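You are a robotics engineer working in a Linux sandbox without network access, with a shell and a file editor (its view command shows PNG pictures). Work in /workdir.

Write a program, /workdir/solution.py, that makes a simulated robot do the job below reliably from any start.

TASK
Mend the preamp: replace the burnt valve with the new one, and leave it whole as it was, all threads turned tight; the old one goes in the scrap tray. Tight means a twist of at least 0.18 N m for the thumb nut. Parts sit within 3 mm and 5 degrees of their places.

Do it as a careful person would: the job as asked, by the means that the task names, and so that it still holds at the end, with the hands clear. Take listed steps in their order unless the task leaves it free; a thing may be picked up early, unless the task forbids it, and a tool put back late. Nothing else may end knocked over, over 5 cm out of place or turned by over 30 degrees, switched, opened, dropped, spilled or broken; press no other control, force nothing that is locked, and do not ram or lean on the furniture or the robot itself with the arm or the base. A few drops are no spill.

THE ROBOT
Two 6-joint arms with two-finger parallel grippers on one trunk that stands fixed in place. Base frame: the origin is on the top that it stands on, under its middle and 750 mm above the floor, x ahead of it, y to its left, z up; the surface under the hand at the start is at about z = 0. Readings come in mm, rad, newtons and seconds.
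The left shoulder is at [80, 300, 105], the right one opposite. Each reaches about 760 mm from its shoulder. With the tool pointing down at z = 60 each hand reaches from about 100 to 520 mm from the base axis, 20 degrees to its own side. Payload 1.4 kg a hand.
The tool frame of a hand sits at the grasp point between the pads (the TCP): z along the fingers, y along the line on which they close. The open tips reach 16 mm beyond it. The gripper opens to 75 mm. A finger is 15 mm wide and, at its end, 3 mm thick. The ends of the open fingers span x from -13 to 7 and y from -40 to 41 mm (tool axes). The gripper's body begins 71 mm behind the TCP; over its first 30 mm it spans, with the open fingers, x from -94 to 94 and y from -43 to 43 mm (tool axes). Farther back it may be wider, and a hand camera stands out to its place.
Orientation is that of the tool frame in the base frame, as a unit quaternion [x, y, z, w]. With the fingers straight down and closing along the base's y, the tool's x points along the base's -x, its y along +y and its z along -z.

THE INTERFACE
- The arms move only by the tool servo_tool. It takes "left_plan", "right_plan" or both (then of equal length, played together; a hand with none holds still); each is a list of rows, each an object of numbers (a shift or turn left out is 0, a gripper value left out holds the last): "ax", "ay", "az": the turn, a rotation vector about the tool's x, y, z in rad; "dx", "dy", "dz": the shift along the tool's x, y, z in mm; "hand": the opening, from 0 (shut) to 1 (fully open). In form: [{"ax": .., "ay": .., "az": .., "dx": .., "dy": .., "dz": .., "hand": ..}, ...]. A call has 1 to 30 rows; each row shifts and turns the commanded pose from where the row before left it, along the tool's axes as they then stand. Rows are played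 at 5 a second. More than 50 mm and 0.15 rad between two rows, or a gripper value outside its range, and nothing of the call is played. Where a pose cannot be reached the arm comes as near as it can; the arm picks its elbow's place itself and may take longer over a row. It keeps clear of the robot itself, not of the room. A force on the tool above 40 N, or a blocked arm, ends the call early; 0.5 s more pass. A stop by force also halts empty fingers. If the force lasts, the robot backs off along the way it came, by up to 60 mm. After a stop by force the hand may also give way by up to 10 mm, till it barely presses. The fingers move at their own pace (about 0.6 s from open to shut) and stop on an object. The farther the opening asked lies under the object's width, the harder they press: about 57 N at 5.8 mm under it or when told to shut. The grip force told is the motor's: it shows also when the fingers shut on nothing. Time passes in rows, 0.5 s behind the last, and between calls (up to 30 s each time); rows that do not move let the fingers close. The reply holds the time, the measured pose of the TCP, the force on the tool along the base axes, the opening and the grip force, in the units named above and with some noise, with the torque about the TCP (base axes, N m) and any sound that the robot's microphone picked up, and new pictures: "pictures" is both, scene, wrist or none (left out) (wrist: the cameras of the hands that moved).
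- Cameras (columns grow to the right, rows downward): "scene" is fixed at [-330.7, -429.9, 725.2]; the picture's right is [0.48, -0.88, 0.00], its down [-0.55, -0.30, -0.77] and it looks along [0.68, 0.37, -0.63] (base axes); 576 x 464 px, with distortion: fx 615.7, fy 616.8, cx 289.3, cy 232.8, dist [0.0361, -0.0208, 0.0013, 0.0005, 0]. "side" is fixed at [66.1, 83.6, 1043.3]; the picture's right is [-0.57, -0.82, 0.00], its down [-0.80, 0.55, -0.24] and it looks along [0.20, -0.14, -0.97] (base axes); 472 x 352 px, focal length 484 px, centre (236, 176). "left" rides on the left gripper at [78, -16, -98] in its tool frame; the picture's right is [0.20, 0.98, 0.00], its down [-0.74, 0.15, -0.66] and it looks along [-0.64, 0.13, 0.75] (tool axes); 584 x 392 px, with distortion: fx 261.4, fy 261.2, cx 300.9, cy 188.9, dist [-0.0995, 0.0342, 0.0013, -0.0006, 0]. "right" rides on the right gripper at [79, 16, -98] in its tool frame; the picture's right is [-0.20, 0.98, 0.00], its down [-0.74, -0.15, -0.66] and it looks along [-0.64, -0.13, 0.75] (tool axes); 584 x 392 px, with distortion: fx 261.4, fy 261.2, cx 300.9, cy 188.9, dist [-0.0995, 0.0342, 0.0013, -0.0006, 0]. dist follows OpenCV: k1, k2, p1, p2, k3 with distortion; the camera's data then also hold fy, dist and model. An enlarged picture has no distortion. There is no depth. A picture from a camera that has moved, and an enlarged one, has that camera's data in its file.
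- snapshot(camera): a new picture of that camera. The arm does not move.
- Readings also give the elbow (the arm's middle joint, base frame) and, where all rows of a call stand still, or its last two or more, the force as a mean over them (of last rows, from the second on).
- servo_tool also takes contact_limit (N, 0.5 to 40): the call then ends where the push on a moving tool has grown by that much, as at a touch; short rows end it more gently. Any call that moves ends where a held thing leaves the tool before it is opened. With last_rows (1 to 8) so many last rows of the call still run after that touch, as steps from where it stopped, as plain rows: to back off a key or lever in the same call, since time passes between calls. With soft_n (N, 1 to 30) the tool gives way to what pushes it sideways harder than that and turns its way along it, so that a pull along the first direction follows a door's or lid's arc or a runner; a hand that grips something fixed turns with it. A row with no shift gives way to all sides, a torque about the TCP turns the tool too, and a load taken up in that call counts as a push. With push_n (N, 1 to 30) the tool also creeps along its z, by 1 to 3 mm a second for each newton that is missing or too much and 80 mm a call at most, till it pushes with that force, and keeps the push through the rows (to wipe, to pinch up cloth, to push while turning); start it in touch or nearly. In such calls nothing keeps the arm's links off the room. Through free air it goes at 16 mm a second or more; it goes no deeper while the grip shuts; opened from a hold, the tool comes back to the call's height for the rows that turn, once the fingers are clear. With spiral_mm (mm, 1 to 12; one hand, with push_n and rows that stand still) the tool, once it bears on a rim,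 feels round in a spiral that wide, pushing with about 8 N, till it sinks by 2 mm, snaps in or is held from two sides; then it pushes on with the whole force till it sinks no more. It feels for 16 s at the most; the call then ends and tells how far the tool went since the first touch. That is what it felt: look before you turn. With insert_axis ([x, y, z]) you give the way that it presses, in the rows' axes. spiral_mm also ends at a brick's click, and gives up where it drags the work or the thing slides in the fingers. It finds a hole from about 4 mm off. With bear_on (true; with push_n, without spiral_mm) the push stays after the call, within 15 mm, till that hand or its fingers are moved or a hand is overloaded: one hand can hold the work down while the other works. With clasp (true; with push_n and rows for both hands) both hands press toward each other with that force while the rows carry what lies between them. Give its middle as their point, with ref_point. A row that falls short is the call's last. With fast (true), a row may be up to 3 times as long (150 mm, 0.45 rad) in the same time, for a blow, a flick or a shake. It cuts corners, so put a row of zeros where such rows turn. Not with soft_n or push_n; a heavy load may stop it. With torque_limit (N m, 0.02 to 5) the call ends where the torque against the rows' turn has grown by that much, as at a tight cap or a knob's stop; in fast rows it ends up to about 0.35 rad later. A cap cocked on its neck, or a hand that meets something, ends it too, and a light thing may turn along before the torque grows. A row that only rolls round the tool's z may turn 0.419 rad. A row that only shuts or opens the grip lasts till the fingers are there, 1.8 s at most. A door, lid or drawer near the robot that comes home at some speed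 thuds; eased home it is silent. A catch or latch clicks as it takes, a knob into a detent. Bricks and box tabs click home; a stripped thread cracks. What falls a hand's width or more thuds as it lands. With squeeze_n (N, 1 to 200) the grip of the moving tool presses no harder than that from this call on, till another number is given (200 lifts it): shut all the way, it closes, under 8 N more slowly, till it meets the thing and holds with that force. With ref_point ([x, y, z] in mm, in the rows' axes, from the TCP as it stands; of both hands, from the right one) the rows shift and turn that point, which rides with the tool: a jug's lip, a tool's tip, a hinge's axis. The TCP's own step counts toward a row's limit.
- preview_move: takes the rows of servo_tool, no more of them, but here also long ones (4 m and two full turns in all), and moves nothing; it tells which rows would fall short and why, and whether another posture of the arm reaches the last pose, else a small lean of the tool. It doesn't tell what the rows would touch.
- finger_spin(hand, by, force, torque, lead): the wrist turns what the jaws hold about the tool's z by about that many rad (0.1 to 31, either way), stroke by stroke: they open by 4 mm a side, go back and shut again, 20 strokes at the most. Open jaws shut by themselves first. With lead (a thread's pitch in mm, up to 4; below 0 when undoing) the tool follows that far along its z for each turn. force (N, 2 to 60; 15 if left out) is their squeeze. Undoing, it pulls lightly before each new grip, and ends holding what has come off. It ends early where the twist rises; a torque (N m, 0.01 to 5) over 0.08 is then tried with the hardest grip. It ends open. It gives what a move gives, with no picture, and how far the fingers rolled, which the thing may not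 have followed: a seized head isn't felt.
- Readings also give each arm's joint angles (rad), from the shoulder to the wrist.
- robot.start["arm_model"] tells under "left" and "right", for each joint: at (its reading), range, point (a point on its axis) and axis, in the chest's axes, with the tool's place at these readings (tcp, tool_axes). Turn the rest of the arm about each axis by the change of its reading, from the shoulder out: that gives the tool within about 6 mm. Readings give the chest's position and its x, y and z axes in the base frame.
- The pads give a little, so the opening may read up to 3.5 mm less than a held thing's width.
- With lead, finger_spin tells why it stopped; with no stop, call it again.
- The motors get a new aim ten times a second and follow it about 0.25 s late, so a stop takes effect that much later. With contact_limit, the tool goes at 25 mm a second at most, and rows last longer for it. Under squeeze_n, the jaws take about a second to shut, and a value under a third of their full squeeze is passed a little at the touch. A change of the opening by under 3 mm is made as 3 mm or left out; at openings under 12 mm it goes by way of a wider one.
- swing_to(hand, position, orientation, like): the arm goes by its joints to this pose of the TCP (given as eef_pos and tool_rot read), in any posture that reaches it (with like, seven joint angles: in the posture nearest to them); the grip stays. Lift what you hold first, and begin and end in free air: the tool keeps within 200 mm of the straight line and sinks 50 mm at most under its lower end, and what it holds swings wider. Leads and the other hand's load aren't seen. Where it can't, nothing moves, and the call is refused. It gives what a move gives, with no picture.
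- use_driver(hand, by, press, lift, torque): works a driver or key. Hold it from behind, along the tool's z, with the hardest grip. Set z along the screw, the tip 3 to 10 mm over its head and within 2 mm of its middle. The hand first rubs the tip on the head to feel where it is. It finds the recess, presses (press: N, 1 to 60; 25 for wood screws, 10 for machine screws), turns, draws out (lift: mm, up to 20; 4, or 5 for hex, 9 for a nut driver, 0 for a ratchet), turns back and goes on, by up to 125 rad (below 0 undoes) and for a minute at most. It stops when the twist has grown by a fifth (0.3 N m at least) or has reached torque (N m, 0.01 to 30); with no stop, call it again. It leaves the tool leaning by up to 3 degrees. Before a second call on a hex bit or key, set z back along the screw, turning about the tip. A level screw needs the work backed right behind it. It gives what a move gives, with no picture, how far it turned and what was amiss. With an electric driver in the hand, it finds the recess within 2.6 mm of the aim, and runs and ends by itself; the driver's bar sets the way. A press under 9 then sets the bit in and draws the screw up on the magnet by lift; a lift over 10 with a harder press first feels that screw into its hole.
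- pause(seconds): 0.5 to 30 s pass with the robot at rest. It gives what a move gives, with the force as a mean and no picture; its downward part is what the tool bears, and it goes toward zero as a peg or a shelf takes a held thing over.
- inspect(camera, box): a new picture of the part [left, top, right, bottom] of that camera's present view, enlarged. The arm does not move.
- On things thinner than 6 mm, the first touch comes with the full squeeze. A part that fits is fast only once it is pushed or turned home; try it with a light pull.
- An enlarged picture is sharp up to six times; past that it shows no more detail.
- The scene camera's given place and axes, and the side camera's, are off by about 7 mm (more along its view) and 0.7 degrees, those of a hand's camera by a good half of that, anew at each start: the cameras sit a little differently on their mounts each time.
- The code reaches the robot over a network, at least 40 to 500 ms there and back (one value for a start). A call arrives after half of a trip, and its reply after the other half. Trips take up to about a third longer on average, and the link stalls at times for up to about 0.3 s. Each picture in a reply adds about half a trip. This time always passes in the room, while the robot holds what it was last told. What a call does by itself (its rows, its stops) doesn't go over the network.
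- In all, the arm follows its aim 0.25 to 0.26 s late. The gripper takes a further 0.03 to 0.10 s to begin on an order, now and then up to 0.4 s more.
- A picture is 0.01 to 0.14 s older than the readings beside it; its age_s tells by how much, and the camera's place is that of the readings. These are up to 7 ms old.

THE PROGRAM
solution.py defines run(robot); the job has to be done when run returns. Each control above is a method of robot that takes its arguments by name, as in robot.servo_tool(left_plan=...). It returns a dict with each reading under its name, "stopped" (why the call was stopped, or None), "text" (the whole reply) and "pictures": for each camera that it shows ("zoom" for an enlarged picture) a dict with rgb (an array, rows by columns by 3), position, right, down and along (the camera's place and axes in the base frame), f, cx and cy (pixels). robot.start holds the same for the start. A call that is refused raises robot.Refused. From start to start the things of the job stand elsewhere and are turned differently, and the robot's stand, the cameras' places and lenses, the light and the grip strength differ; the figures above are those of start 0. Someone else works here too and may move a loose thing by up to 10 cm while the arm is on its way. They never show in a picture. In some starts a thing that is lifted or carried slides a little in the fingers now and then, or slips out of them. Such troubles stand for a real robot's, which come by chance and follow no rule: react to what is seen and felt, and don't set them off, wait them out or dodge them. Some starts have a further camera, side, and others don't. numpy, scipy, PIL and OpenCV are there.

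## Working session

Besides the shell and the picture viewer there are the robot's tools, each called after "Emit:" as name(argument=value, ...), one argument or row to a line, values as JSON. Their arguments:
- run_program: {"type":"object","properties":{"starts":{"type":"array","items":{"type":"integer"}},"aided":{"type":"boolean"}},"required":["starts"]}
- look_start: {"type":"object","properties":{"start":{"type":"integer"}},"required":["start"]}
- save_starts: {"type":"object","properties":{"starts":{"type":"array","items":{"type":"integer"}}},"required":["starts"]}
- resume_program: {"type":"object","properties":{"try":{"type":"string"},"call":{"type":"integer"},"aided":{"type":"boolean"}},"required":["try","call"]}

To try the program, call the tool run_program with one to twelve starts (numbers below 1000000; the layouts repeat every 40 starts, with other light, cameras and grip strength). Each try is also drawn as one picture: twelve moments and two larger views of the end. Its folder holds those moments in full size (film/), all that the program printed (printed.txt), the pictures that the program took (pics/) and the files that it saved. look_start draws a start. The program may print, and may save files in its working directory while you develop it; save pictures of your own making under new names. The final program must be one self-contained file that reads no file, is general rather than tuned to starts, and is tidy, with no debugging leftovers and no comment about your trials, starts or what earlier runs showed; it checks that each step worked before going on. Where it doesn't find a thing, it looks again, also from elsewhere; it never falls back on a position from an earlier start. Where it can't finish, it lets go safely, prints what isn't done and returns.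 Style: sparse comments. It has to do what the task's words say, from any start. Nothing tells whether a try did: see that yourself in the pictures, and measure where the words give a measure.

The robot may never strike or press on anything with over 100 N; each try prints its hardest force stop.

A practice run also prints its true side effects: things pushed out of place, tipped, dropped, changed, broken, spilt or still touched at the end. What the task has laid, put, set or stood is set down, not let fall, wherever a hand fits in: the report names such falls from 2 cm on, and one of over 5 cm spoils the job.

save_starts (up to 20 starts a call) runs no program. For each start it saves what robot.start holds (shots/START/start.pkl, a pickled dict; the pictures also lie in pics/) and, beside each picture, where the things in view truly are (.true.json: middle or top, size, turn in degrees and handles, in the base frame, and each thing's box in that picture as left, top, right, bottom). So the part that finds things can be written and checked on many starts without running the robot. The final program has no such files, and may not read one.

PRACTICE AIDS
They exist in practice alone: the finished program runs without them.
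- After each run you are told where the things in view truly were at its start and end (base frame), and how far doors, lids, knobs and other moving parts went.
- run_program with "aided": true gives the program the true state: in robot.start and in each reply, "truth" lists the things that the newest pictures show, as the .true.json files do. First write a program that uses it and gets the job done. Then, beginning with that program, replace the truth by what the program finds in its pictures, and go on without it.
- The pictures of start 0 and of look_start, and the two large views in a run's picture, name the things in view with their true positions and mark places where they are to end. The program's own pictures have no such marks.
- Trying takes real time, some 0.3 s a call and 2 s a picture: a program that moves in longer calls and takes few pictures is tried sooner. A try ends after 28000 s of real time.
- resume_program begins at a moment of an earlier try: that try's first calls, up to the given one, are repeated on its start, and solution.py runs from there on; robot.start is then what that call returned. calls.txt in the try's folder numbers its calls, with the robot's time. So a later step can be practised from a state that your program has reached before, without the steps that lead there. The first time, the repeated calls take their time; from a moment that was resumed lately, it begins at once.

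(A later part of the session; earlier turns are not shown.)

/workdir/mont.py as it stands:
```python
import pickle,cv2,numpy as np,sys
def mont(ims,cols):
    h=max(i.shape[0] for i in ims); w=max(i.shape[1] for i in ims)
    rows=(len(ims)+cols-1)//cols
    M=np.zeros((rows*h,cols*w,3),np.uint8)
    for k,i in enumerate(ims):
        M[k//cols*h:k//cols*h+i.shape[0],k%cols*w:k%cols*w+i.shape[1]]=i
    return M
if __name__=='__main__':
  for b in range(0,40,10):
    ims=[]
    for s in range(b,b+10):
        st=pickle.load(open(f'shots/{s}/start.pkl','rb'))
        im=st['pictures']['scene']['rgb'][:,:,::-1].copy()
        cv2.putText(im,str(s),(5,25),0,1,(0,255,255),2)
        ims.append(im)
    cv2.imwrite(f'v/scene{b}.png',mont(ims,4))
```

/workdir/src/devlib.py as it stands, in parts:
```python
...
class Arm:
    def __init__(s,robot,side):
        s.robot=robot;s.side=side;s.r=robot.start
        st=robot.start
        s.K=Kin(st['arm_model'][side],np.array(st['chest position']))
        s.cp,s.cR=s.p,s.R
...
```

Emit:
run_program(
  starts=[1,2,8,9],
  aided=true,
)

```text
start 1: the program ran to its end; ended at 68 s after 58 calls; force stops 0; side effects: none; picture: runs/005_start1/film.png
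truly, at the start (base frame, mm): preamp middle [256.0, -152.0, 64.0], turned -94.0 degrees; valve cage middle [259.0, -112.0, 75.0], turned -94.0 degrees; valve middle [285.0, 221.0, 42.0], turned -101.0 degrees; thumb nut middle [263.0, -51.0, 121.0], turned -94.0 degrees; thumb nut middle [255.0, -173.0, 121.0], turned -94.0 degrees; scrap tray inside top [288.0, -372.0, 4.0], turned -88.0 degrees; green plug middle [452.0, 309.0, 7.0], turned -90.0 degrees; red lead middle [334.0, 329.0, 4.0]; green plug middle [452.0, 349.0, 7.0], turned -90.0 degrees; blue lead middle [334.0, 389.0, 4.0]; valve holder middle [285.0, 221.0, 10.0], turned -101.0 degrees; scrap tray middle [288.0, -372.0, 15.0], turned -88.0 degrees; red plug middle [242.0, 309.0, 7.0], turned -90.0 degrees; green lead middle [545.0, 329.0, 4.0]; red plug middle [242.0, 349.0, 7.0], turned -90.0 degrees; blue plug middle [242.0, 369.0, 7.0], turned -90.0 degrees
truly, at the end (base frame, mm): preamp middle [256.0, -152.0, 64.0], turned -94.0 degrees; valve cage middle [259.0, -112.0, 75.0], turned -94.0 degrees; valve middle [260.0, -86.0, 73.0], turned -94.0 degrees; valve middle [285.0, 221.0, 42.0], turned -101.0 degrees; thumb nut middle [263.0, -51.0, 121.0], turned -94.0 degrees; thumb nut middle [255.0, -173.0, 121.0], turned -94.0 degrees; burnt valve middle [257.0, -138.0, 73.0], turned -94.0 degrees; scrap tray inside top [288.0, -372.0, 4.0], turned -88.0 degrees; scrap tray middle [288.0, -372.0, 15.0], turned -88.0 degrees; white plug middle [242.0, -461.0, 7.0], turned -90.0 degrees; white plug middle [242.0, -501.0, 7.0], turned -90.0 degrees; white lead middle [335.0, -481.0, 4.0]; purple plug middle [242.0, -521.0, 7.0], turned -90.0 degrees; purple plug middle [242.0, -561.0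, 7.0], turned -90.0 degrees; purple lead middle [334.0, -541.0, 4.0]; orange plug middle [242.0, -581.0, 7.0], turned -90.0 degrees
-p [-2.4  0.1  1. ] rot [0.2 0.  0.5] F [0.8, 0.2, 0.6] T [-0.01, 0.01, -0.02] w 25.1 0.0 None []
servo_tool left t 27.6 p [252.3 329.9 164. ] cmd-p [-2.3  0.1  1. ] rot [0.2 0.  0.5] F [1.5, -0.1, 1.7] T [-0.01, 0.01, 0.0] w 0.0 41.8 None []
servo_tool left t 29.9 p [252.2 330.  163.9] cmd-p [-2.2  0.   1.1] rot [0.2 0.  0.5] F [1.3, 0.6, 0.7] T [0.02, -0.01, -0.01] w 74.8 0.1 None []
servo_tool right t 32.5 p [ 202.5 -199.3  166.7] cmd-p [-2.5 -0.7  1.3] rot [-0.3  0.2  0.1] F [-0.2, -0.7, 0.2] T [0.0, 0.0, 0.0] w 75.0 0.0 None []
servo_tool right t 35.0 p [ 187.8 -132.8  166.4] cmd-p [2.2 2.8 1.6] rot [ 0.  -0.5 -0.3] F [0.3, -1.1, -0.8] T [0.04, 0.02, 0.01] w 75.0 0.0 None []
servo_tool right t 37.1 p [ 247.9 -174.2  158.4] cmd-p [6.6 1.3 1.6] rot [ 0.2 -0.5  0.1] F [-1.2, -1.2, -0.9] T [0.01, 0.02, -0.02] w 75.0 0.1 None []
servo_tool right t 40.2 p [ 252.9 -174.9  159.7] cmd-p [1.6 2.  0.3] rot [ 0.  -0.1  0.7] F [-0.7, -0.6, -0.6] T [0.02, -0.01, -0.03] w 75.0 0.1 None []
servo_tool right t 43.3 p [ 255.8 -171.4  159.2] cmd-p [-1.3 -1.5  0.8] rot [ 0.1 -0.2 -0.9] F [0.9, 0.7, 1.4] T [0.02, 0.03, 0.02] w 75.0 0.0 None []
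servo_tool right t 45.8 p [ 255.7 -171.7  159.9] cmd-p [-1.2 -1.2  0.1] rot [ 0.1 -0.1 -0.9] F [1.5, 0.6, 0.9] T [-0.01, 0.03, 0.04] w 75.0 0.1 None []
servo_tool right t 48.2 p [ 252.8 -174.8  159.4] cmd-p [1.7 1.9 0.6] rot [-0.  -0.1  0.6] F [-0.6, -0.9, -0.1] T [0.01, 0.01, -0.05] w 75.0 0.1 None []
servo_tool right t 50.5 p [261.3 -57.1 168.8] cmd-p [1.7 5.9 1.2] rot [ 0.6  0.1 -0.2] F [-0.7, -0.5, -1.4] T [-0.05, 0.0, 0.02] w 75.0 0.1 None []
servo_tool right t 53.6 p [ 238.4 -111.5  199.7] cmd-p [0.4 0.8 0.3] rot [ 0.3 -0.5  0.8] F [1.2, 0.5, 0.4] T [0.0, 0.06, -0.01] w 75.0 0.0 None []
servo_tool right t 56.1 p [ 203.5 -197.3  169. ] cmd-p [-3.5 -2.7 -1. ] rot [-0.5  0.  -0.7] F [1.2, 0.8, 0.9] T [0.0, 0.01, 0.02] w 75.0 0.1 None []
servo_tool right t 59.0 p [ 245.9 -329.6  163.4] cmd-p [ 4.1 -0.4  1.6] rot [ 0.4 -0.6 -0.4] F [-0.7, 0.2, -0.5] T [0.0, -0.03, 0.01] w 75.0 0.1 None []
servo_tool left t 63.3 p [219.3  82.7 159.7] cmd-p [ 0.7 -2.7  0.3] rot [-0.  -0.3 -0.7] F [-0.9, 1.2, -0.4] T [-0.04, 0.02, 0.01] w 74.8 0.0 None []
servo_tool left t 65.6 p [204.  -25.7 181.3] cmd-p [ 0.5 -2.4  8.7] rot [-1.4 -1.   0.2] F [0.4, 0.0, -0.2] T [-0.01, 0.01, -0.05] w 74.8 0.1 None []
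servo_tool left t 67.7 p [ 229.6 -104.6  168.1] cmd-p [-0.7 -5.4  1.9] rot [-0.4 -0.3  0.3] F [0.2, 1.5, -1.4] T [-0.01, 0.0, -0.02] w 74.8 0.1 None []

start 2: the program ran to its end; ended at 82 s after 58 calls; force stops 0; side effects: none; picture: runs/005_start2/film.png
truly, at the start (base frame, mm): preamp middle [300.0, -144.0, 64.0], turned -96.0 degrees; valve cage middle [304.0, -104.0, 75.0], turned -96.0 degrees; valve middle [307.0, -78.0, 73.0], turned -96.0 degrees; valve middle [272.0, 177.0, 42.0], turned -106.0 degrees; thumb nut middle [311.0, -43.0, 121.0], turned -96.0 degrees; thumb nut middle [297.0, -164.0, 121.0], turned -96.0 degrees; burnt valve middle [301.0, -130.0, 73.0], turned -96.0 degrees; scrap tray inside top [307.0, -373.0, 4.0], turned -93.0 degrees; green plug middle [452.0, 309.0, 7.0], turned -90.0 degrees; red lead middle [334.0, 329.0, 4.0]; green plug middle [452.0, 349.0, 7.0], turned -90.0 degrees; blue lead middle [334.0, 389.0, 4.0]; scrap tray middle [307.0, -373.0, 15.0], turned -93.0 degrees; red plug middle [242.0, 309.0, 7.0], turned -90.0 degrees; green lead middle [545.0, 329.0, 4.0]; red plug middle [242.0, 349.0, 7.0], turned -90.0 degrees
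truly, at the end (base frame, mm): preamp middle [300.0, -144.0, 64.0], turned -96.0 degrees; valve cage middle [304.0, -104.0, 75.0], turned -96.0 degrees; valve middle [307.0, -78.0, 73.0], turned -96.0 degrees; valve middle [272.0, 177.0, 42.0], turned -106.0 degrees; thumb nut middle [311.0, -43.0, 121.0], turned -96.0 degrees; thumb nut middle [297.0, -164.0, 121.0], turned -96.0 degrees; burnt valve middle [301.0, -130.0, 73.0], turned -96.0 degrees; scrap tray inside top [307.0, -373.0, 4.0], turned -93.0 degrees; scrap tray middle [307.0, -373.0, 15.0], turned -93.0 degrees; white plug middle [242.0, -461.0, 7.0], turned -90.0 degrees; white plug middle [242.0, -501.0, 7.0], turned -90.0 degrees; white lead middle [335.0, -481.0, 4.0]; purple plug middle [242.0, -521.0, 7.0], turned -90.0 degrees; purple plug middle [242.0, -561.0, 7.0], turned -90.0 degrees; purple lead middle [334.0, -541.0, 4.0]; orange plug middle [242.0, -581.0, 7.0], turned -90.0 degrees
 -0.5] rot [-0.1  0.3  0.5] F [0.3, -0.6, 0.2] T [-0.01, 0.0, 0.01] w 25.0 0.0 None []
servo_tool left t 34.0 p [253.6 330.7 165.4] cmd-p [-3.6 -0.7 -0.4] rot [-0.   0.2  0.5] F [0.1, -0.5, 0.7] T [0.02, 0.0, -0.02] w 0.0 38.2 None []
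servo_tool left t 37.3 p [253.5 330.5 165.4] cmd-p [-3.5 -0.5 -0.4] rot [-0.   0.2  0.5] F [0.6, -0.4, 0.8] T [0.01, -0.02, -0.03] w 74.8 0.1 None []
servo_tool right t 40.1 p [ 203.3 -197.3  168.2] cmd-p [-3.3 -2.7 -0.2] rot [-0.4  0.2 -0.4] F [1.2, 0.1, 1.6] T [0.02, -0.01, 0.05] w 75.0 0.1 None []
servo_tool right t 43.0 p [ 186.9 -133.5  166.9] cmd-p [3.1 3.5 1.1] rot [ 0.2 -0.6 -0.5] F [-0.5, -1.3, -1.0] T [0.01, 0.0, 0.0] w 75.0 0.0 None []
servo_tool right t 45.7 p [ 295.2 -165.1  158.9] cmd-p [2.6 0.2 1.1] rot [ 0.1 -0.1  0.1] F [-1.3, -1.9, -0.5] T [0.01, -0.01, -0.03] w 75.0 0.0 None []
servo_tool right t 49.2 p [ 296.6 -166.4  159.5] cmd-p [1.2 1.5 0.5] rot [-0.   0.1  0.6] F [-0.7, -1.6, -1.0] T [0.02, -0.02, 0.0] w 75.0 0.0 None []
servo_tool right t 52.8 p [ 300.  -163.   158.6] cmd-p [-2.2 -1.9  1.4] rot [-0.  -0.1 -0.8] F [0.6, 0.2, 0.2] T [0.03, -0.01, 0.02] w 75.0 0.0 None []
servo_tool right t 55.8 p [ 298.9 -163.9  159.1] cmd-p [-1.1 -1.   0.9] rot [ 0.1 -0.1 -0.7] F [1.0, 0.5, 0.7] T [-0.01, 0.0, 0.01] w 75.0 0.0 None []
servo_tool right t 58.7 p [ 297.  -166.1  159.2] cmd-p [0.8 1.2 0.8] rot [-0.   0.   0.5] F [-0.9, -0.9, -0.9] T [-0.02, -0.03, -0.01] w 75.0 0.0 None []
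servo_tool right t 61.4 p [310.2 -47.3 170.8] cmd-p [ 0.4  3.7 -0.8] rot [ 0.7  0.  -0.1] F [1.3, 1.0, 1.2] T [-0.01, -0.01, 0.0] w 75.0 0.0 None []
servo_tool right t 65.0 p [ 285.6 -102.1  199.2] cmd-p [-1.3 -0.   0.8] rot [ 0.1 -0.5  0.6] F [0.7, 0.6, 1.0] T [0.0, 0.03, 0.0] w 75.0 0.1 None []
servo_tool right t 67.9 p [ 202.5 -196.2  169. ] cmd-p [-2.5 -3.8 -1. ] rot [-0.6  0.1 -0.8] F [0.8, 0.2, 1.9] T [0.01, -0.01, 0.01] w 75.0 0.0 None []
servo_tool right t 71.3 p [ 246.6 -329.   164. ] cmd-p [ 3.4 -1.   1. ] rot [ 0.  -0.6  0. ] F [-1.4, 0.0, -0.3] T [0.04, 0.02, 0.0] w 75.0 0.1 None []
servo_tool left t 75.7 p [218.1  83.5 160.7] cmd-p [ 1.9 -3.5 -0.7] rot [-0.4 -0.3 -0.6] F [-1.0, 1.3, -1.1] T [-0.03, 0.03, -0.03] w 74.8 0.1 None []
servo_tool left t 78.4 p [251.2 -15.  189.8] cmd-p [ 1.7 -3.4  0.2] rot [-0.3 -0.4  0.3] F [-0.5, 1.0, -0.2] T [0.01, 0.0, -0.01] w 74.8 0.0 None []
servo_tool left t 81.0 p [273.1 -96.7 171.3] cmd-p [ 1.2 -4.4 -1.3] rot [-0.4 -0.5  0.2] F [-0.2, 1.6, -0.9] T [-0.04, 0.03, -0.01] w 74.8 0.0 None []

start 8: the program ran to its end; ended at 63 s after 58 calls; force stops 0; side effects: none; picture: runs/005_start8/film.png
truly, at the start (base frame, mm): preamp middle [275.0, -154.0, 64.0], turned -88.0 degrees; valve cage middle [274.0, -114.0, 75.0], turned -88.0 degrees; valve middle [273.0, -88.0, 73.0], turned -88.0 degrees; valve middle [301.0, 227.0, 42.0], turned -95.0 degrees; thumb nut middle [272.0, -53.0, 121.0], turned -88.0 degrees; thumb nut middle [276.0, -175.0, 121.0], turned -88.0 degrees; burnt valve middle [274.0, -140.0, 73.0], turned -88.0 degrees; scrap tray inside top [300.0, -368.0, 4.0], turned -90.0 degrees; green plug middle [452.0, 309.0, 7.0], turned -90.0 degrees; red lead middle [334.0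, 329.0, 4.0]; green plug middle [452.0, 349.0, 7.0], turned -90.0 degrees; valve holder middle [301.0, 227.0, 10.0], turned -95.0 degrees; blue lead middle [334.0, 389.0, 4.0]; scrap tray middle [300.0, -368.0, 15.0], turned -90.0 degrees; red plug middle [242.0, 309.0, 7.0], turned -90.0 degrees; red plug middle [242.0, 349.0, 7.0], turned -90.0 degrees
truly, at the end (base frame, mm): preamp middle [275.0, -154.0, 64.0], turned -88.0 degrees; valve cage middle [274.0, -114.0, 75.0], turned -88.0 degrees; valve middle [273.0, -88.0, 73.0], turned -88.0 degrees; valve middle [301.0, 227.0, 42.0], turned -95.0 degrees; thumb nut middle [272.0, -53.0, 121.0], turned -88.0 degrees; thumb nut middle [276.0, -175.0, 121.0], turned -88.0 degrees; burnt valve middle [274.0, -140.0, 73.0], turned -88.0 degrees; scrap tray inside top [300.0, -368.0, 4.0], turned -90.0 degrees; scrap tray middle [300.0, -368.0, 15.0], turned -90.0 degrees; white plug middle [242.0, -461.0, 7.0], turned -90.0 degrees; white plug middle [242.0, -501.0, 7.0], turned -90.0 degrees; white lead middle [335.0, -481.0, 4.0]; purple plug middle [242.0, -521.0, 7.0], turned -90.0 degrees; purple plug middle [242.0, -561.0, 7.0], turned -90.0 degrees; purple lead middle [334.0, -541.0, 4.0]; orange plug middle [242.0, -581.0, 7.0], turned -90.0 degrees
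3  0.7] F [1.3, -0.5, 0.3] T [-0.04, -0.02, 0.0] w 25.0 0.2 None []
servo_tool left t 25.2 p [252.  330.8 164.6] cmd-p [-2.  -0.8  0.4] rot [-0.2  0.3  0.7] F [0.1, -0.8, 0.9] T [0.01, 0.0, 0.02] w 0.0 46.2 None []
servo_tool left t 27.3 p [251.8 330.7 164.6] cmd-p [-1.8 -0.7  0.4] rot [-0.1  0.5  0.4] F [0.7, -0.7, 0.8] T [-0.02, -0.05, 0.0] w 74.9 0.2 None []
servo_tool right t 29.9 p [ 201.8 -199.2  168.3] cmd-p [-1.8 -0.8 -0.3] rot [-0.5  0.  -0. ] F [-0.3, -0.4, -0.3] T [0.02, 0.04, 0.01] w 74.6 0.0 None []
servo_tool right t 32.2 p [ 187.4 -134.   167.9] cmd-p [2.6 4.  0.1] rot [ 0.2 -0.6 -0.2] F [-0.8, -0.4, -1.3] T [-0.01, 0.03, 0.03] w 74.6 0.0 None []
servo_tool right t 34.1 p [ 270.7 -176.3  159.7] cmd-p [5.  1.3 0.3] rot [ 0.4 -0.5  0.2] F [-2.3, -0.2, -0.8] T [-0.02, -0.01, -0.01] w 74.6 0.2 None []
servo_tool right t 37.0 p [ 273.8 -176.9  160.7] cmd-p [ 1.9  1.9 -0.7] rot [ 0.3 -0.3  0.9] F [-0.7, -0.8, -0.4] T [0.05, -0.02, -0.02] w 74.6 0.1 None []
servo_tool right t 40.0 p [ 274.8 -174.9  160.2] cmd-p [ 0.9 -0.1 -0.2] rot [ 0.2 -0.3 -0.6] F [0.5, 0.6, 0.4] T [-0.03, -0.01, 0.0] w 74.6 0.0 None []
servo_tool right t 42.3 p [ 275.7 -174.6  159. ] cmd-p [ 0.  -0.4  1. ] rot [ 0.2 -0.6 -0.7] F [0.0, 0.2, 0.4] T [0.01, 0.03, 0.03] w 74.6 0.0 None []
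servo_tool right t 44.6 p [ 272.1 -178.   159.8] cmd-p [3.6 3.  0.2] rot [ 0.2 -0.3  0.7] F [-1.1, -1.4, -1.1] T [0.01, -0.02, -0.01] w 74.6 0.1 None []
servo_tool right t 46.7 p [270.5 -57.3 169.8] cmd-p [1.  4.2 0.2] rot [ 0.3 -0.1 -0.2] F [-1.5, -0.9, -1.1] T [-0.02, -0.03, -0.02] w 74.6 0.0 None []
servo_tool right t 49.6 p [ 255.1 -114.7  199.6] cmd-p [-1.5 -0.   0.4] rot [ 0.6 -0.3  0.8] F [0.8, 0.3, 0.6] T [0.03, 0.0, -0.02] w 74.6 0.1 None []
servo_tool right t 52.2 p [ 202.3 -196.6  168.5] cmd-p [-2.3 -3.4 -0.5] rot [-0.8  0.2 -0.9] F [0.9, 0.7, -0.6] T [0.03, -0.04, 0.01] w 74.6 0.0 None []
servo_tool right t 54.9 p [ 246.2 -328.   164.3] cmd-p [ 3.8 -2.   0.7] rot [ 0.  -0.6  0. ] F [-1.4, 0.7, -1.1] T [-0.02, 0.0, -0.02] w 74.6 0.1 None []
servo_tool left t 59.1 p [219.3  83.  159.5] cmd-p [ 0.7 -3.   0.5] rot [-0.  -0.4 -0.8] F [-0.7, 1.7, -0.5] T [-0.01, -0.02, 0.02] w 74.9 0.2 None []
servo_tool left t 61.2 p [210.2 -31.8 186.9] cmd-p [ 0.6 -4.4  3.1] rot [-0.8 -0.6  0.5] F [-0.8, 0.8, -1.0] T [0.02, 0.01, -0.06] w 74.9 0.1 None []
servo_tool left t 63.1 p [ 243.4 -111.3  170.7] cmd-p [ 0.2 -3.8 -0.7] rot [-0.3 -0.1  0.5] F [-0.1, 1.3, -1.3] T [-0.02, 0.02, -0.01] w 74.9 0.0 None []

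start 9: the program ran to its end; ended at 64 s after 58 calls; force stops 0; side effects: none; picture: runs/005_start9/film.png
truly, at the start (base frame, mm): preamp middle [303.0, -153.0, 64.0], turned -92.0 degrees; valve cage middle [304.0, -113.0, 75.0], turned -92.0 degrees; valve middle [305.0, -87.0, 73.0], turned -92.0 degrees; valve middle [314.0, 215.0, 42.0], turned -98.0 degrees; thumb nut middle [306.0, -52.0, 121.0], turned -92.0 degrees; thumb nut middle [303.0, -174.0, 121.0], turned -92.0 degrees; burnt valve middle [304.0, -139.0, 73.0], turned -92.0 degrees; scrap tray inside top [296.0, -372.0, 4.0], turned -89.0 degrees; green plug middle [452.0, 309.0, 7.0], turned -90.0 degrees; red lead middle [334.0, 329.0, 4.0]; green plug middle [452.0, 349.0, 7.0], turned -90.0 degrees; valve holder middle [314.0, 215.0, 10.0], turned -98.0 degrees; blue lead middle [334.0, 389.0, 4.0]; scrap tray middle [296.0, -372.0, 15.0], turned -89.0 degrees; red plug middle [242.0, 309.0, 7.0], turned -90.0 degrees; green lead middle [545.0, 329.0, 4.0]
truly, at the end (base frame, mm): preamp middle [303.0, -153.0, 64.0], turned -92.0 degrees; valve cage middle [304.0, -113.0, 75.0], turned -92.0 degrees; valve middle [305.0, -87.0, 73.0], turned -92.0 degrees; valve middle [314.0, 215.0, 42.0], turned -98.0 degrees; thumb nut middle [306.0, -52.0, 121.0], turned -92.0 degrees; thumb nut middle [303.0, -174.0, 121.0], turned -92.0 degrees; burnt valve middle [304.0, -139.0, 73.0], turned -92.0 degrees; scrap tray inside top [296.0, -372.0, 4.0], turned -89.0 degrees; scrap tray middle [296.0, -372.0, 15.0], turned -89.0 degrees; white plug middle [242.0, -461.0, 7.0], turned -90.0 degrees; white plug middle [242.0, -501.0, 7.0], turned -90.0 degrees; white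 lead middle [335.0, -481.0, 4.0]; purple plug middle [242.0, -521.0, 7.0], turned -90.0 degrees; leaflet middle [538.0, -72.0, 133.0], turned -85.0 degrees; purple plug middle [242.0, -561.0, 7.0], turned -90.0 degrees; purple lead middle [334.0, -541.0, 4.0]
cmd-p [-2.6  0.4  0.1] rot [0.2 0.  0.5] F [0.7, -0.2, 0.0] T [0.0, -0.02, -0.01] w 25.0 0.0 None []
servo_tool left t 25.8 p [252.5 329.6 164.9] cmd-p [-2.5  0.4  0.1] rot [0.2 0.  0.5] F [0.8, 0.7, 0.4] T [-0.02, -0.02, -0.02] w 0.0 38.7 None []
servo_tool left t 27.9 p [252.4 329.6 164.4] cmd-p [-2.4  0.4  0.6] rot [0.2 0.  0.5] F [0.5, 0.6, 0.9] T [0.01, 0.0, 0.01] w 75.0 0.1 None []
servo_tool right t 30.5 p [ 203.6 -197.9  168. ] cmd-p [-3.6 -2.1 -0. ] rot [-0.5  0.4 -0.1] F [0.3, 0.0, 0.7] T [-0.02, -0.07, 0.03] w 75.0 0.1 None []
servo_tool right t 32.8 p [ 188.1 -133.9  166.4] cmd-p [1.9 3.9 1.6] rot [ 0.2 -0.2 -0.1] F [-0.4, -1.1, -0.7] T [-0.01, 0.04, -0.05] w 75.0 0.1 None []
servo_tool right t 35.0 p [ 299.6 -174.5  158.6] cmd-p [2.7 0.5 1.4] rot [ 0.2 -0.1 -0.1] F [-2.2, 0.0, 0.3] T [-0.04, -0.03, -0.02] w 75.0 0.0 None []
servo_tool right t 38.0 p [ 300.7 -175.6  159.6] cmd-p [1.6 1.6 0.4] rot [0.2 0.2 0.4] F [-1.5, -1.1, -1.0] T [0.01, 0.01, 0.0] w 75.0 0.1 None []
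servo_tool right t 40.9 p [ 302.3 -173.   159.3] cmd-p [-0.  -1.   0.7] rot [ 0.1  0.1 -0.6] F [-0.2, 0.4, 0.2] T [0.0, -0.03, -0.01] w 75.0 0.1 None []
servo_tool right t 43.3 p [ 303.9 -173.2  158. ] cmd-p [-1.6 -0.8  2. ] rot [ 0.1 -0.1 -0.7] F [0.7, 0.2, 0.9] T [0.01, -0.01, 0.02] w 75.0 0.1 None []
servo_tool right t 45.6 p [ 300.9 -174.9  159.6] cmd-p [1.4 0.9 0.4] rot [0.  0.2 0.7] F [-1.3, -0.5, -0.9] T [0.03, 0.02, 0.0] w 75.0 0.1 None []
servo_tool right t 47.8 p [304.6 -54.2 169.7] cmd-p [1.9 2.1 0.3] rot [ 0.4  0.  -0.1] F [-0.5, -0.2, -0.5] T [0.0, 0.0, -0.01] w 75.0 0.0 None []
servo_tool right t 50.7 p [ 285.4 -112.5  199.3] cmd-p [-1.   0.2  0.7] rot [ 0.4 -0.2  0.5] F [1.1, 0.4, 0.4] T [-0.02, 0.0, -0.02] w 75.0 0.0 None []
servo_tool right t 53.1 p [ 200.8 -196.3  167.5] cmd-p [-0.8 -3.7  0.5] rot [-0.5  0.1 -0.6] F [0.4, 1.1, 0.3] T [-0.02, 0.01, 0.02] w 75.0 0.0 None []
servo_tool right t 55.8 p [ 246.7 -329.2  162.7] cmd-p [ 3.3 -0.8  2.3] rot [ 0.5 -0.6  0. ] F [-0.7, 0.1, -1.5] T [0.0, 0.01, 0.0] w 75.0 0.0 None []
servo_tool left t 60.0 p [217.3  81.9 160.6] cmd-p [ 2.7 -1.9 -0.6] rot [ 0.2 -0.3 -0.6] F [-1.1, 1.2, 0.3] T [-0.01, 0.03, 0.02] w 75.0 0.1 None []
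servo_tool left t 62.2 p [245.3 -26.8 190.5] cmd-p [ 1.9 -4.2 -0.5] rot [-0.4 -0.2  0.6] F [-0.9, 1.5, -1.6] T [0.02, 0.05, -0.02] w 75.0 0.1 None []
servo_tool left t 64.2 p [ 271.2 -108.2  171.2] cmd-p [ 3.2 -3.8 -1.2] rot [-0.3 -0.4  0.5] F [0.3, 1.4, -1.1] T [0.06, 0.0, -0.04] w 75.0 0.0 None []
```

```bash
cd /workdir; python3 - <<'E'
import pickle,cv2,numpy as np
from mont import mont
L=pickle.load(open('runs/005_start8/log.pkl','rb'))
ims=[]
for i in (1,3,5,7):
    im=L[i]['pic']['rgb'][:,:,::-1].astype(np.float32)/255
    im=(im**0.55*255).astype(np.uint8)
    ims.append(cv2.resize(im,None,fx=1.7,fy=1.7,interpolation=cv2.INTER_CUBIC))
    print({k:v for k,v in L[i]['pic'].items() if k in('f','cx','cy')},L[i]['read']['right_width'])
cv2.imwrite('v/a.png',mont(ims,2))
E
```

```text
{'f': 355.2, 'cx': 277.8, 'cy': 114.9} 74.9
{'f': 355.2, 'cx': 277.8, 'cy': 114.9} 49.9
{'f': 355.2, 'cx': 277.8, 'cy': 114.9} 25.0
{'f': 355.2, 'cx': 277.8, 'cy': 114.9} 0.0
```

View /workdir/v/a.png

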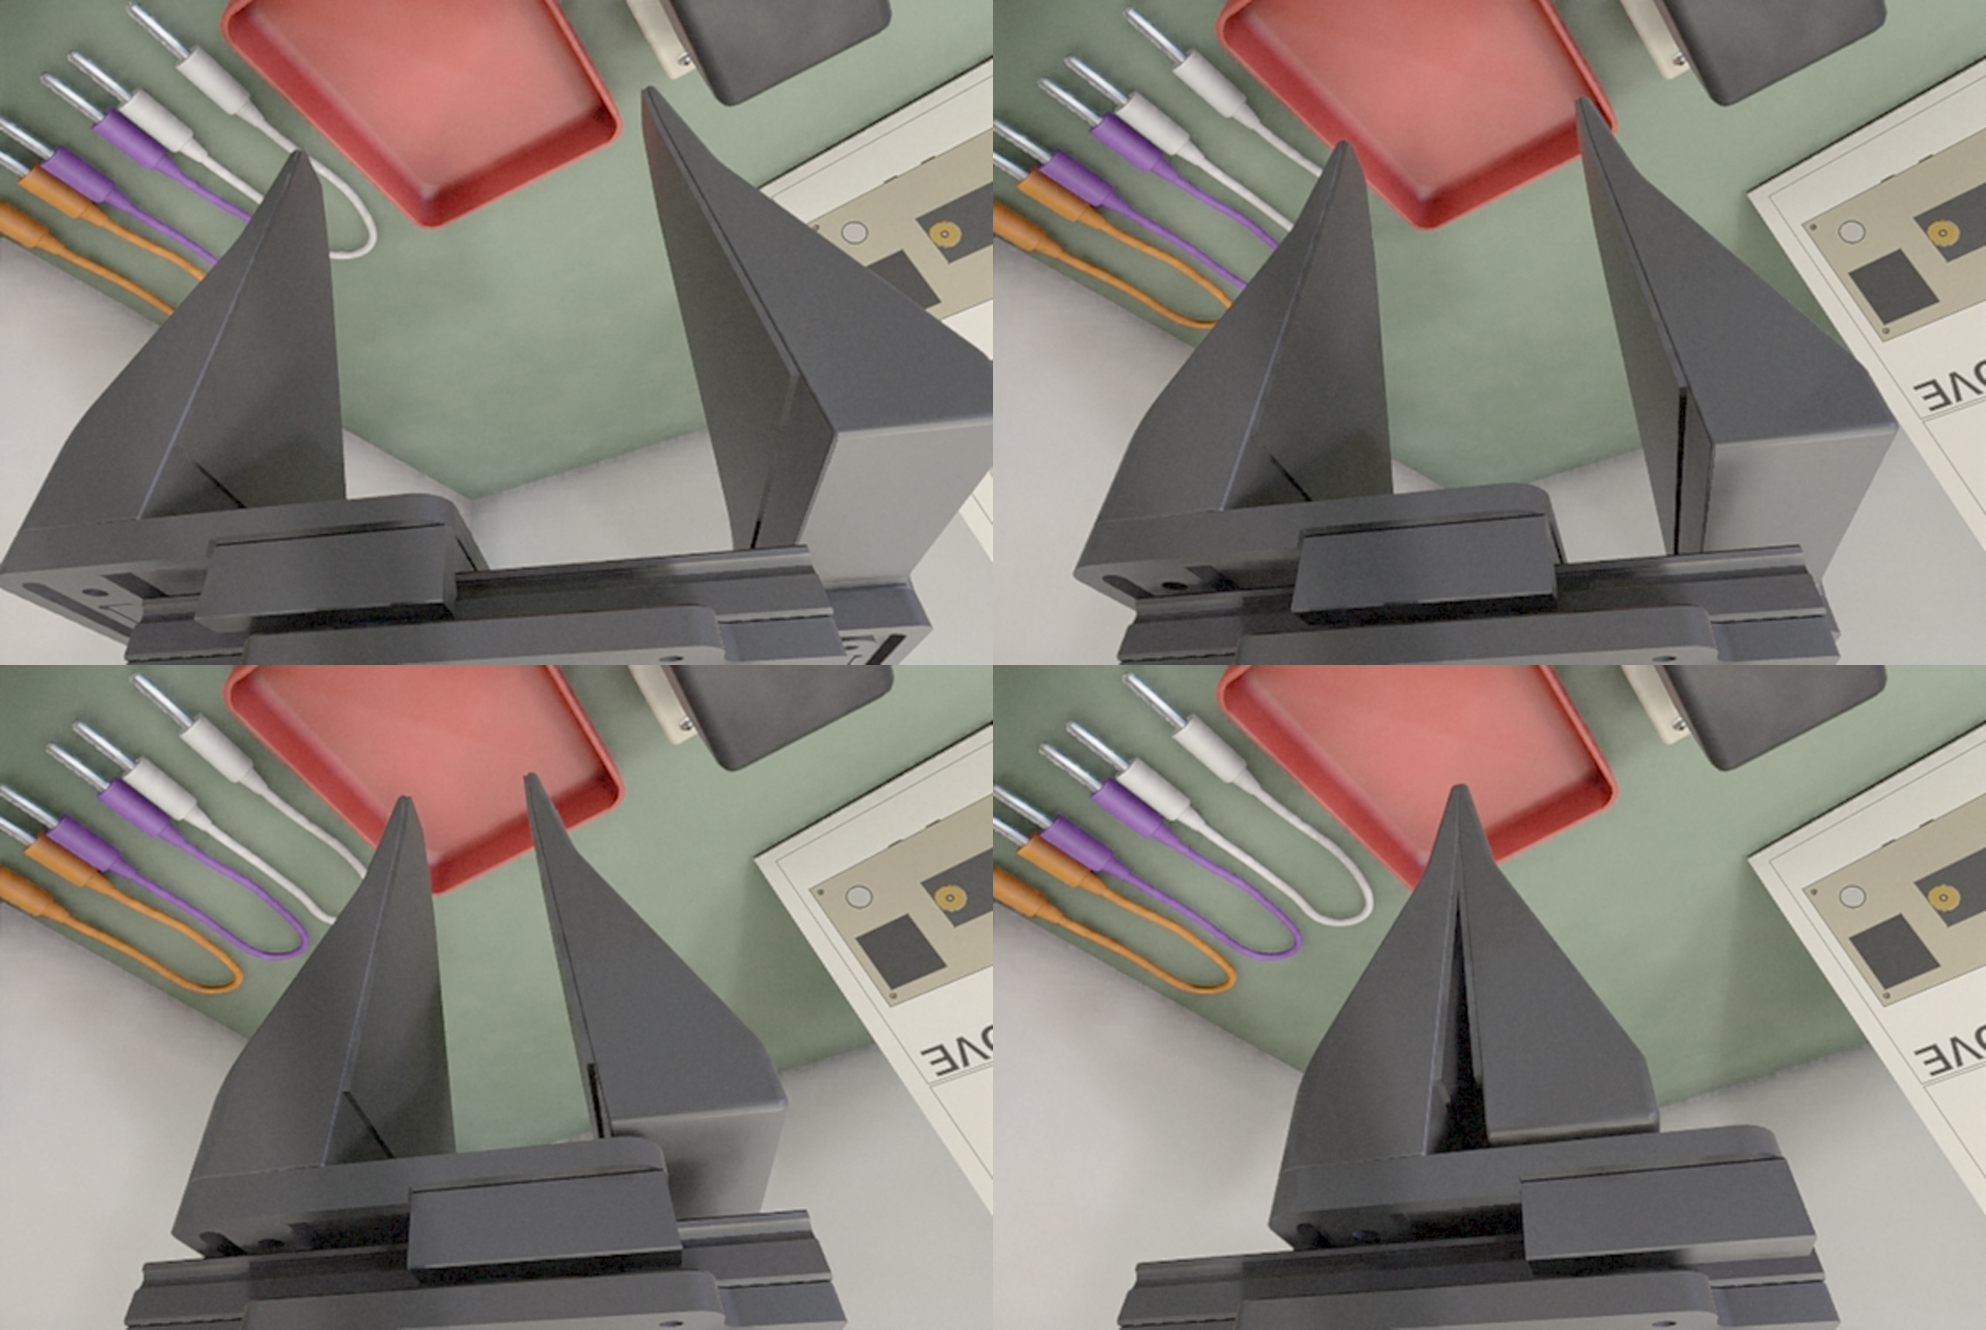

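```bash
cd /workdir; cat > src/v0.py <<'E'
import cv2
import numpy as np
from scipy.ndimage import gaussian_filter1d
from scipy.spatial.transform import Rotation

rad = np.radians
X, Y, Z = np.eye(3)


# ---------------------------------------------------------------- poses

def pose(p=(0, 0, 0), turn=(0, 0, 0)):
    T = np.eye(4)
    T[:3, :3] = cv2.Rodrigues(np.array(turn, float))[0]
    T[:3, 3] = p
    return T


def inv(T):
    out = np.eye(4)
    out[:3, :3] = T[:3, :3].T
    out[:3, 3] = -T[:3, :3].T @ T[:3, 3]
    return out


def apply(T, P):
    return np.asarray(P, float) @ T[:3, :3].T + T[:3, 3]


def turn_of(T):
    return Rotation.from_matrix(T[:3, :3]).as_rotvec()


def yaw_of(T):
    return np.arctan2(T[1, 0], T[0, 0])


def wrap(a, period=2 * np.pi):
    return (a + period / 2) % period - period / 2


def unit(v):
    return v / np.maximum(np.linalg.norm(v, axis=-1, keepdims=True), 1e-9)


def norm(v):
    return float(np.linalg.norm(v))


def frame(axes, p):
    T = np.eye(4)
    T[:3, :3] = Rotation.from_matrix(np.column_stack(axes)).as_matrix()
    T[:3, 3] = p
    return T


# ---------------------------------------------------------------- pictures

class Picture:
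    def __init__(self, data):
        self.rgb = data['rgb'].astype(np.float32)
        self.size = np.array(self.rgb.shape[1::-1])
        self.f = np.array([data['f'], data.get('fy', data['f'])])
        self.c = np.array([data['cx'], data['cy']]) - 0.5
        self.dist = np.array(data.get('dist', np.zeros(5)), float)
        self.stated = frame([data['right'], data['down'], data['along']], data['position'])
        self.hidden = np.zeros(self.rgb.shape[:2], np.uint8)

    def project(self, P):
        z = np.maximum(P[..., 2], 1.0)
        x, y = np.clip(P[..., 0] / z, -3, 3), np.clip(P[..., 1] / z, -3, 3)
        k1, k2, p1, p2 = self.dist[:4]
        r = x * x + y * y
        k = 1 + k1 * r + k2 * r * r
        u = x * k + 2 * p1 * x * y + p2 * (r + 2 * x * x)
        v = y * k + p1 * (r + 2 * y * y) + 2 * p2 * x * y
        return np.stack([u, v], -1) * self.f + self.c

    def rays(self, uv):
        K = np.array([[self.f[0], 0, self.c[0]], [0, self.f[1], self.c[1]], [0, 0, 1]])
        xy = cv2.undistortPoints(np.array(uv, float).reshape(-1, 1, 2), K, self.dist).reshape(-1, 2)
        return np.column_stack([xy, np.ones(len(xy))])

    def shows(self, uv, border=2):
        inside = ((uv >= border) & (uv <= self.size - 1 - border)).all(-1)
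        ij = np.clip(np.rint(uv), 0, self.size - 1).astype(int)
        return inside & (self.hidden[ij[..., 1], ij[..., 0]] == 0)

    def sample(self, uv, image=None):
        image = self.rgb if image is None else image
        flat = uv.reshape(-1, 2).astype(np.float32)
        padded = np.pad(flat, ((0, -len(flat) % 256 or 256), (0, 0))).reshape(-1, 256, 2)
        out = cv2.remap(image, padded, None, cv2.INTER_LINEAR, borderMode=cv2.BORDER_REPLICATE)
        return out.reshape(-1, *image.shape[2:])[:len(flat)].reshape(*uv.shape[:-1], *image.shape[2:])

    def hide(self, P, margin=3):
        hull = cv2.convexHull(np.rint(self.project(P)).astype(np.int32))
        cv2.fillConvexPoly(self.hidden, hull, 1)
        cv2.polylines(self.hidden, [hull], True, 1, 2 * margin)


# ---------------------------------------------------------------- outlines
# An outline is an array with a row for each edge point: the point, the edge's direction,
# a point on its inner side, and the colour by which that side exceeds the other (zero: any).

ANY = (0, 0, 0)
DARK = (-0.4, -0.4, -0.2)
LIGHT = (0.7, 0.2, 0.1)
BRASS = (0.9, 0.2, -1.0)


def edge(P, D, inner, colour):
    return np.hstack(np.broadcast_arrays(P, D, np.array(inner, float), np.array(colour, float)))


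def line(a, b, inner, colour, step=4.0, n=None):
    a, b = np.array(a, float), np.array(b, float)
    n = n or max(2, int(norm(b - a) / step))
    return edge(a + (b - a) * ((np.arange(n) + 0.5) / n)[:, None], unit(b - a), inner, colour)


class Box:
    def __init__(self, low, high, colour, r=0.0, creases=True, foot=True):
        self.low, self.high = np.array(low, float), np.array(high, float)
        self.colour, self.r, self.creases, self.foot = colour, r, creases, foot

    def outline(self, eye):
        mid, half = (self.low + self.high) / 2, (self.high - self.low) / 2 - self.r
        parts = []
        for k in range(3):
            i, j = (k + 1) % 3, (k + 2) % 3
            for si, sj in ((1, 1), (1, -1), (-1, 1), (-1, -1)):
                ni, nj, along = si * np.eye(3)[i], sj * np.eye(3)[j], np.eye(3)[k]
                if not self.foot and (ni + nj)[2] < 0:
                    continue
                core = mid + ni * half[i] + nj * half[j]
                a, b = (eye - core) @ ni, (eye - core) @ nj
                if (a > self.r) != (b > self.r):
                    side = unit(ni * abs(b) + nj * abs(a))
                    core, colour = core + self.r * side, self.colour
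                elif a > self.r and self.creases and min(a, b) > 0.12 * max(a, b):
                    core, colour = core + self.r * unit(ni + nj), ANY
                else:
                    continue
                reach = along * (half[k] - 1)
                parts.append(line(core - reach, core + reach, mid, colour))
        return np.vstack(parts) if parts else np.zeros((0, 12))

    def span(self, P, V):
        V = np.where(np.abs(V) < 1e-9, 1e-9, V)
        a, b = (self.low + 0.2 - P) / V, (self.high - 0.2 - P) / V
        return np.minimum(a, b).max(-1), np.maximum(a, b).min(-1)


class Cylinder:
    def __init__(self, x, y, r, z0, z1, colour, top=True, foot=True, sides=True):
        self.at, self.r, self.z0, self.z1 = np.array([x, y, 0.0]), r, z0, z1
        self.colour, self.top, self.foot, self.sides = colour, top, foot, sides

    def outline(self, eye):
        to_eye = (eye - self.at)[:2]
        facing = np.arctan2(to_eye[1], to_eye[0])
        limb = np.arccos(min(1.0, self.r / max(norm(to_eye), 1e-6)))
        mid = self.at + Z * (self.z0 + self.z1) / 2
        a = np.linspace(-np.pi, np.pi, max(12, int(self.r * 3)), endpoint=False)
        out = np.column_stack([np.cos(a), np.sin(a), 0 * a])
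        ring, tangent = self.at + self.r * out, np.cross(Z, out)
        near = np.abs(wrap(a - facing)) < limb
        parts = [np.zeros((0, 12))]
        for z, wanted, seen in ((self.z1, self.top, eye[2] > self.z1), (self.z0, self.foot, eye[2] < self.z0)):
            if wanted:
                rim = near != seen
                parts.append(edge(ring[rim] + Z * z, tangent[rim], mid, self.colour))
                if seen:
                    parts.append(edge(ring[near] + Z * z, tangent[near], mid, ANY))
        if self.sides and limb > 0.5:
            for b in (facing - limb, facing + limb):
                p = self.at + self.r * np.array([np.cos(b), np.sin(b), 0])
                parts.append(line(p + Z * self.z0, p + Z * self.z1, mid, self.colour, 2.5))
        return np.vstack(parts)

    def span(self, P, V):
        p, v = (P - self.at)[..., :2], V[..., :2]
        a = np.maximum((v * v).sum(-1), 1e-12)
        b = (p * v).sum(-1) / a
        disc = b * b - ((p * p).sum(-1) - (self.r - 0.2) ** 2) / a
        root = np.sqrt(np.maximum(disc, 0))
        vz = np.where(np.abs(V[..., 2]) < 1e-9, 1e-9, V[..., 2])
        lo, hi = (self.z0 + 0.2 - P[..., 2]) / vz, (self.z1 - 0.2 - P[..., 2]) / vz
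        return np.maximum(-b - root, np.minimum(lo, hi)), np.minimum(-b + root, np.maximum(lo, hi))


def blocked(P, eye, solids):
    V = eye - P
    out = np.zeros(P.shape[:-1], bool)
    for solid in solids:
        enter, leave = solid.span(P, V)
        out |= (enter < leave) & (leave > 0.004) & (enter < 1)
    return out


def shape(solids, screens=()):
    """The outline of these solids as a function of the eye's place."""
    def outline(eye):
        parts = []
        for solid in solids:
            rows = solid.outline(eye)
            others = [s for s in list(solids) + list(screens) if s is not solid]
            parts.append(rows[~blocked(rows[:, :3], eye, others)])
        return np.vstack(parts)
    return outline


def in_picture(pic, rows, T):
    """The rows that the picture shows, with their pixels and outward normals."""
    P = apply(T, rows[:, :3])
    uv = pic.project(P)
    along = unit(pic.project(P + 0.5 * rows[:, 3:6] @ T[:3, :3].T) - uv)
    normal = along[:, ::-1] * (1, -1)
    inward = pic.project(P + 0.5 * unit(apply(T, rows[:, 6:9]) - P)) - uv
    normal *= -np.sign((inward * normal).sum(1) + 1e-12)[:, None]
    keep = (P[:, 2] > 15) & pic.shows(uv)
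    return rows[keep], uv[keep], normal[keep]


def response(slope, colour):
    signed = -(slope * colour).sum(-1)
    return np.where((colour != 0).any(-1), signed, np.linalg.norm(slope, axis=-1) * 0.58)


def seek_edges(pic, rows, uv, normal, reach):
    """For each edge point, how far along its normal the picture has that edge, and how clearly."""
    s = np.arange(-reach - 3, reach + 3.01, 0.5)
    across = normal[:, ::-1] * (1, -1)
    grid = uv[:, None] + normal[:, None] * s[:, None]
    profile = sum(pic.sample(grid + k * across[:, None]) for k in (-1.2, 0, 1.2)) / 3
    slope = 2 * gaussian_filter1d(profile, 1.6, axis=1, order=1)
    strength = response(slope, rows[:, None, 9:])
    peak = (strength >= np.roll(strength, 1, 1)) & (strength > np.roll(strength, -1, 1)) & (np.abs(s) <= reach)
    merit = np.where(peak, np.sqrt(np.maximum(strength, 0)) * np.exp(-0.6 * (s / reach) ** 2), 0)
    k, i = np.clip(merit.argmax(1), 1, len(s) - 2), np.arange(len(uv))
    a, b, c = strength[i, k - 1], strength[i, k], strength[i, k + 1]
    offset = s[k] + 0.25 * np.clip((a - c) / np.minimum(a - 2 * b + c, -1e-6), -1, 1)
    return offset, np.where(merit[i, k] > 0, np.clip((b - 1.5) / 6, 0, 1), 0)


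class Fit:
    def __init__(self, T, share, count, spread=None):
        self.T, self.share, self.count, self.spread = T, share, count, spread


def fit(pics, outline, T0, mm, deg, pivot=(0, 0, 0), reaches=(6, 4, 3, 2, 2), start=None):
    """Pose of a thing in the camera's frame. It is expected within mm and deg (about the pivot) of T0."""
    stiff = 1 / np.r_[np.broadcast_to(mm, 3), np.broadcast_to(rad(deg), 3)] ** 2
    base, back = T0 @ pose(pivot), pose(-np.array(pivot, float))
    place = lambda x: base @ pose(x[:3], x[3:]) @ back
    x = np.zeros(6)
    if start is not None:
        moved = inv(base) @ start @ inv(back)
        x = np.r_[moved[:3, 3], turn_of(moved)]
    steps = np.diag([0.05] * 3 + [5e-4] * 3)
    for reach in reaches:
        T = place(x)
        model = outline(inv(T)[:3, 3])
        J, miss, weight = [], [], []
        for pic in pics:
            rows, uv, normal = in_picture(pic, model, T)
            if len(rows):
                offset, clear = seek_edges(pic, rows, uv, normal, reach)
                J.append(np.column_stack([((pic.project(apply(place(x + d), rows[:, :3])) - uv) * normal).sum(1)
                                          / d.sum() for d in steps]))
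                miss.append(offset)
                weight.append(clear)
        if sum(map(len, miss)) < 8:
            return Fit(T, 0.0, 0)
        J, miss, weight = np.vstack(J), np.concatenate(miss), np.concatenate(weight)
        dx = np.zeros(6)
        for width in np.geomspace(reach, max(0.4, reach / 5), 6):
            w = weight / (1 + ((miss - J @ dx) / width) ** 2) ** 2
            H = J.T @ (J * w[:, None]) + np.diag(stiff)
            dx = np.linalg.solve(H, J.T @ (w * miss) - stiff * x)
        x = x + dx
    good = (weight > 0.15) & (np.abs(miss - J @ dx) < 1.0)
    return Fit(place(x), good.mean(), int(good.sum()), np.sqrt(np.diag(np.linalg.inv(H))))


def shifted(pic, outline, T, reach, best=3):
    """Turns of the view, up to reach pixels, that lay the outline on the picture's edges."""
    rows, uv, normal = in_picture(pic, outline(inv(T)[:3, 3]), T)
    if len(rows) < 8:
        return [T]
    pick = slice(None, None, len(rows) // 250 + 1)
    rows, uv, normal = rows[pick], uv[pick], normal[pick]
    soft = cv2.GaussianBlur(np.sqrt(pic.rgb), (0, 0), 1.6)
    s = np.arange(-reach, reach + 1, 2.0)
    grid = np.stack(np.meshgrid(s, s), -1)[:, :, None] + uv
    slope = pic.sample(grid + 1.5 * normal, soft) - pic.sample(grid - 1.5 * normal, soft)
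    score = (np.clip(response(slope, rows[:, 9:]), -0.5, 1.2) * pic.shows(grid)).mean(-1).astype(np.float32)
    peaks = np.argwhere(score == cv2.dilate(score, np.ones((5, 5))))
    peaks = sorted(peaks, key=lambda ij: -score[tuple(ij)])[:best]
    centre = uv.mean(0)
    out = []
    for i, j in peaks:
        a, b = unit(pic.rays([centre, centre + (s[j], s[i])]))
        out.append(pose(turn=np.cross(a, b)) @ T)
    return out
E
cat > dv.py <<'E'
import pickle,glob,sys
exec(open('/workdir/src/v0.py').read())
from mont import mont
np.set_printoptions(precision=2,suppress=True,linewidth=170)
def toolpose(rd,side):
    T=np.eye(4);T[:3,:3]=Rotation.from_quat(rd[side+'_tool_rot']).as_matrix();T[:3,3]=rd[side+'_eef_pos'];return T
def draw(pic,outline,T,sc=2,im=None,gamma=0.7):
    if im is None:
        im=cv2.resize(((pic.rgb[:,:,::-1]/255)**gamma*255).astype(np.uint8),None,fx=sc,fy=sc,interpolation=cv2.INTER_CUBIC)
    rows,uv,n=in_picture(pic,outline(inv(T)[:3,3]),T)
    if len(rows)==0: return im
    o,c=seek_edges(pic,rows,uv,n,2)
    for p,a,b in zip(uv,o,c):
        q=((p+0.5)*sc-0.5)*16
        cv2.circle(im,(int(q[0]),int(q[1])),16,(0,255,0) if abs(a)<1 and b>0.15 else (0,0,255),-1,cv2.LINE_AA,4)
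    return im
def logs(pat): return pickle.load(open(glob.glob(f'/workdir/runs/{pat}/log.pkl')[0],'rb'))
E
python3 - <<'E'
from dv import *
# stated camera in the tool frame
for side in ('right','left'):
    A=[]
    for s in range(40):
        st=pickle.load(open(f'shots/{s}/start.pkl','rb'))
        M=inv(toolpose(st,side))@Picture(st['pictures'][side]).stated
        A.append(np.r_[M[:3,3],np.degrees(turn_of(M))])
    print(side,np.mean(A,0),np.std(A,0))
L=logs('005_start8')
pic=Picture(L[1]['pic']);M=inv(toolpose(L[1]['read'],'right'))@pic.stated
def tri(pts,sg):
    A=np.zeros((3,3));b=np.zeros(3)
    for p,w in zip(pts,(74.9,49.9,25,0)):
        d=unit(M[:3,:3]@pic.rays([np.array(p)/1.7])[0]);o=M[:3,3]-sg*Y*w/2
        Q=np.eye(3)-np.outer(d,d);A+=Q;b+=Q@o
    return np.linalg.solve(A,b)
for n,p in dict(tip=[(298,151),(349,141),(404,131),(463,121)],far=[(321,182),(370,171),(422,163)],knee=[(250,220),(312,205),(368,205),(432,195)],bend=[(82,417),(154,410),(223,410),(312,395)],base=[(0,572),(80,570),(171,565),(275,560)],inb=[(140,518),(229,511),(324,500),(432,490)],slot=[(193,462),(275,453),(345,427)],plate=[(415,494),(527,484),(640,472),(755,461)]).items(): print('A',n,tri(p,-1))
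for n,p in dict(tip=[(648,87),(587,97),(529,108),(471,120)],knee=[(718,160),(647,172),(580,185),(504,200)],inb=[(835,432),(720,443),(613,457),(497,473)],ob=[(1010,415),(903,427),(788,438),(667,452)],bend=[(985,355),(868,365),(768,380),(650,390)],slot=[(793,373),(688,388),(594,400)]).items(): print('B',n,tri(p,1))
E
```

```text
right [ 78.57  16.3  -98.19 -29.51 -36.24  96.81] [0.69 0.64 0.17 0.07 0.07 0.06]
left [ 78.64 -16.25 -98.86 -34.34 -27.98  74.72] [0.28 0.29 0.23 0.07 0.06 0.05]
A tip [ 7.13 -1.25  9.02]
A far [-4.72 -0.89 12.45]
A knee [ 4.82 -7.51 -9.77]
A bend [  4.66 -23.77 -50.95]
A base [  5.59 -23.28 -72.44]
A inb [  8.36  -3.77 -67.85]
A slot [ -2.47  -6.99 -54.59]
A plate [  9.48  32.49 -68.29]
B tip [ 6.48  0.55 10.78]
B knee [  6.42   7.09 -15.96]
B inb [  8.24   4.56 -65.63]
B ob [  4.8   24.66 -63.8 ]
B bend [  7.93  23.97 -57.79]
B slot [  4.28   3.99 -55.86]
```

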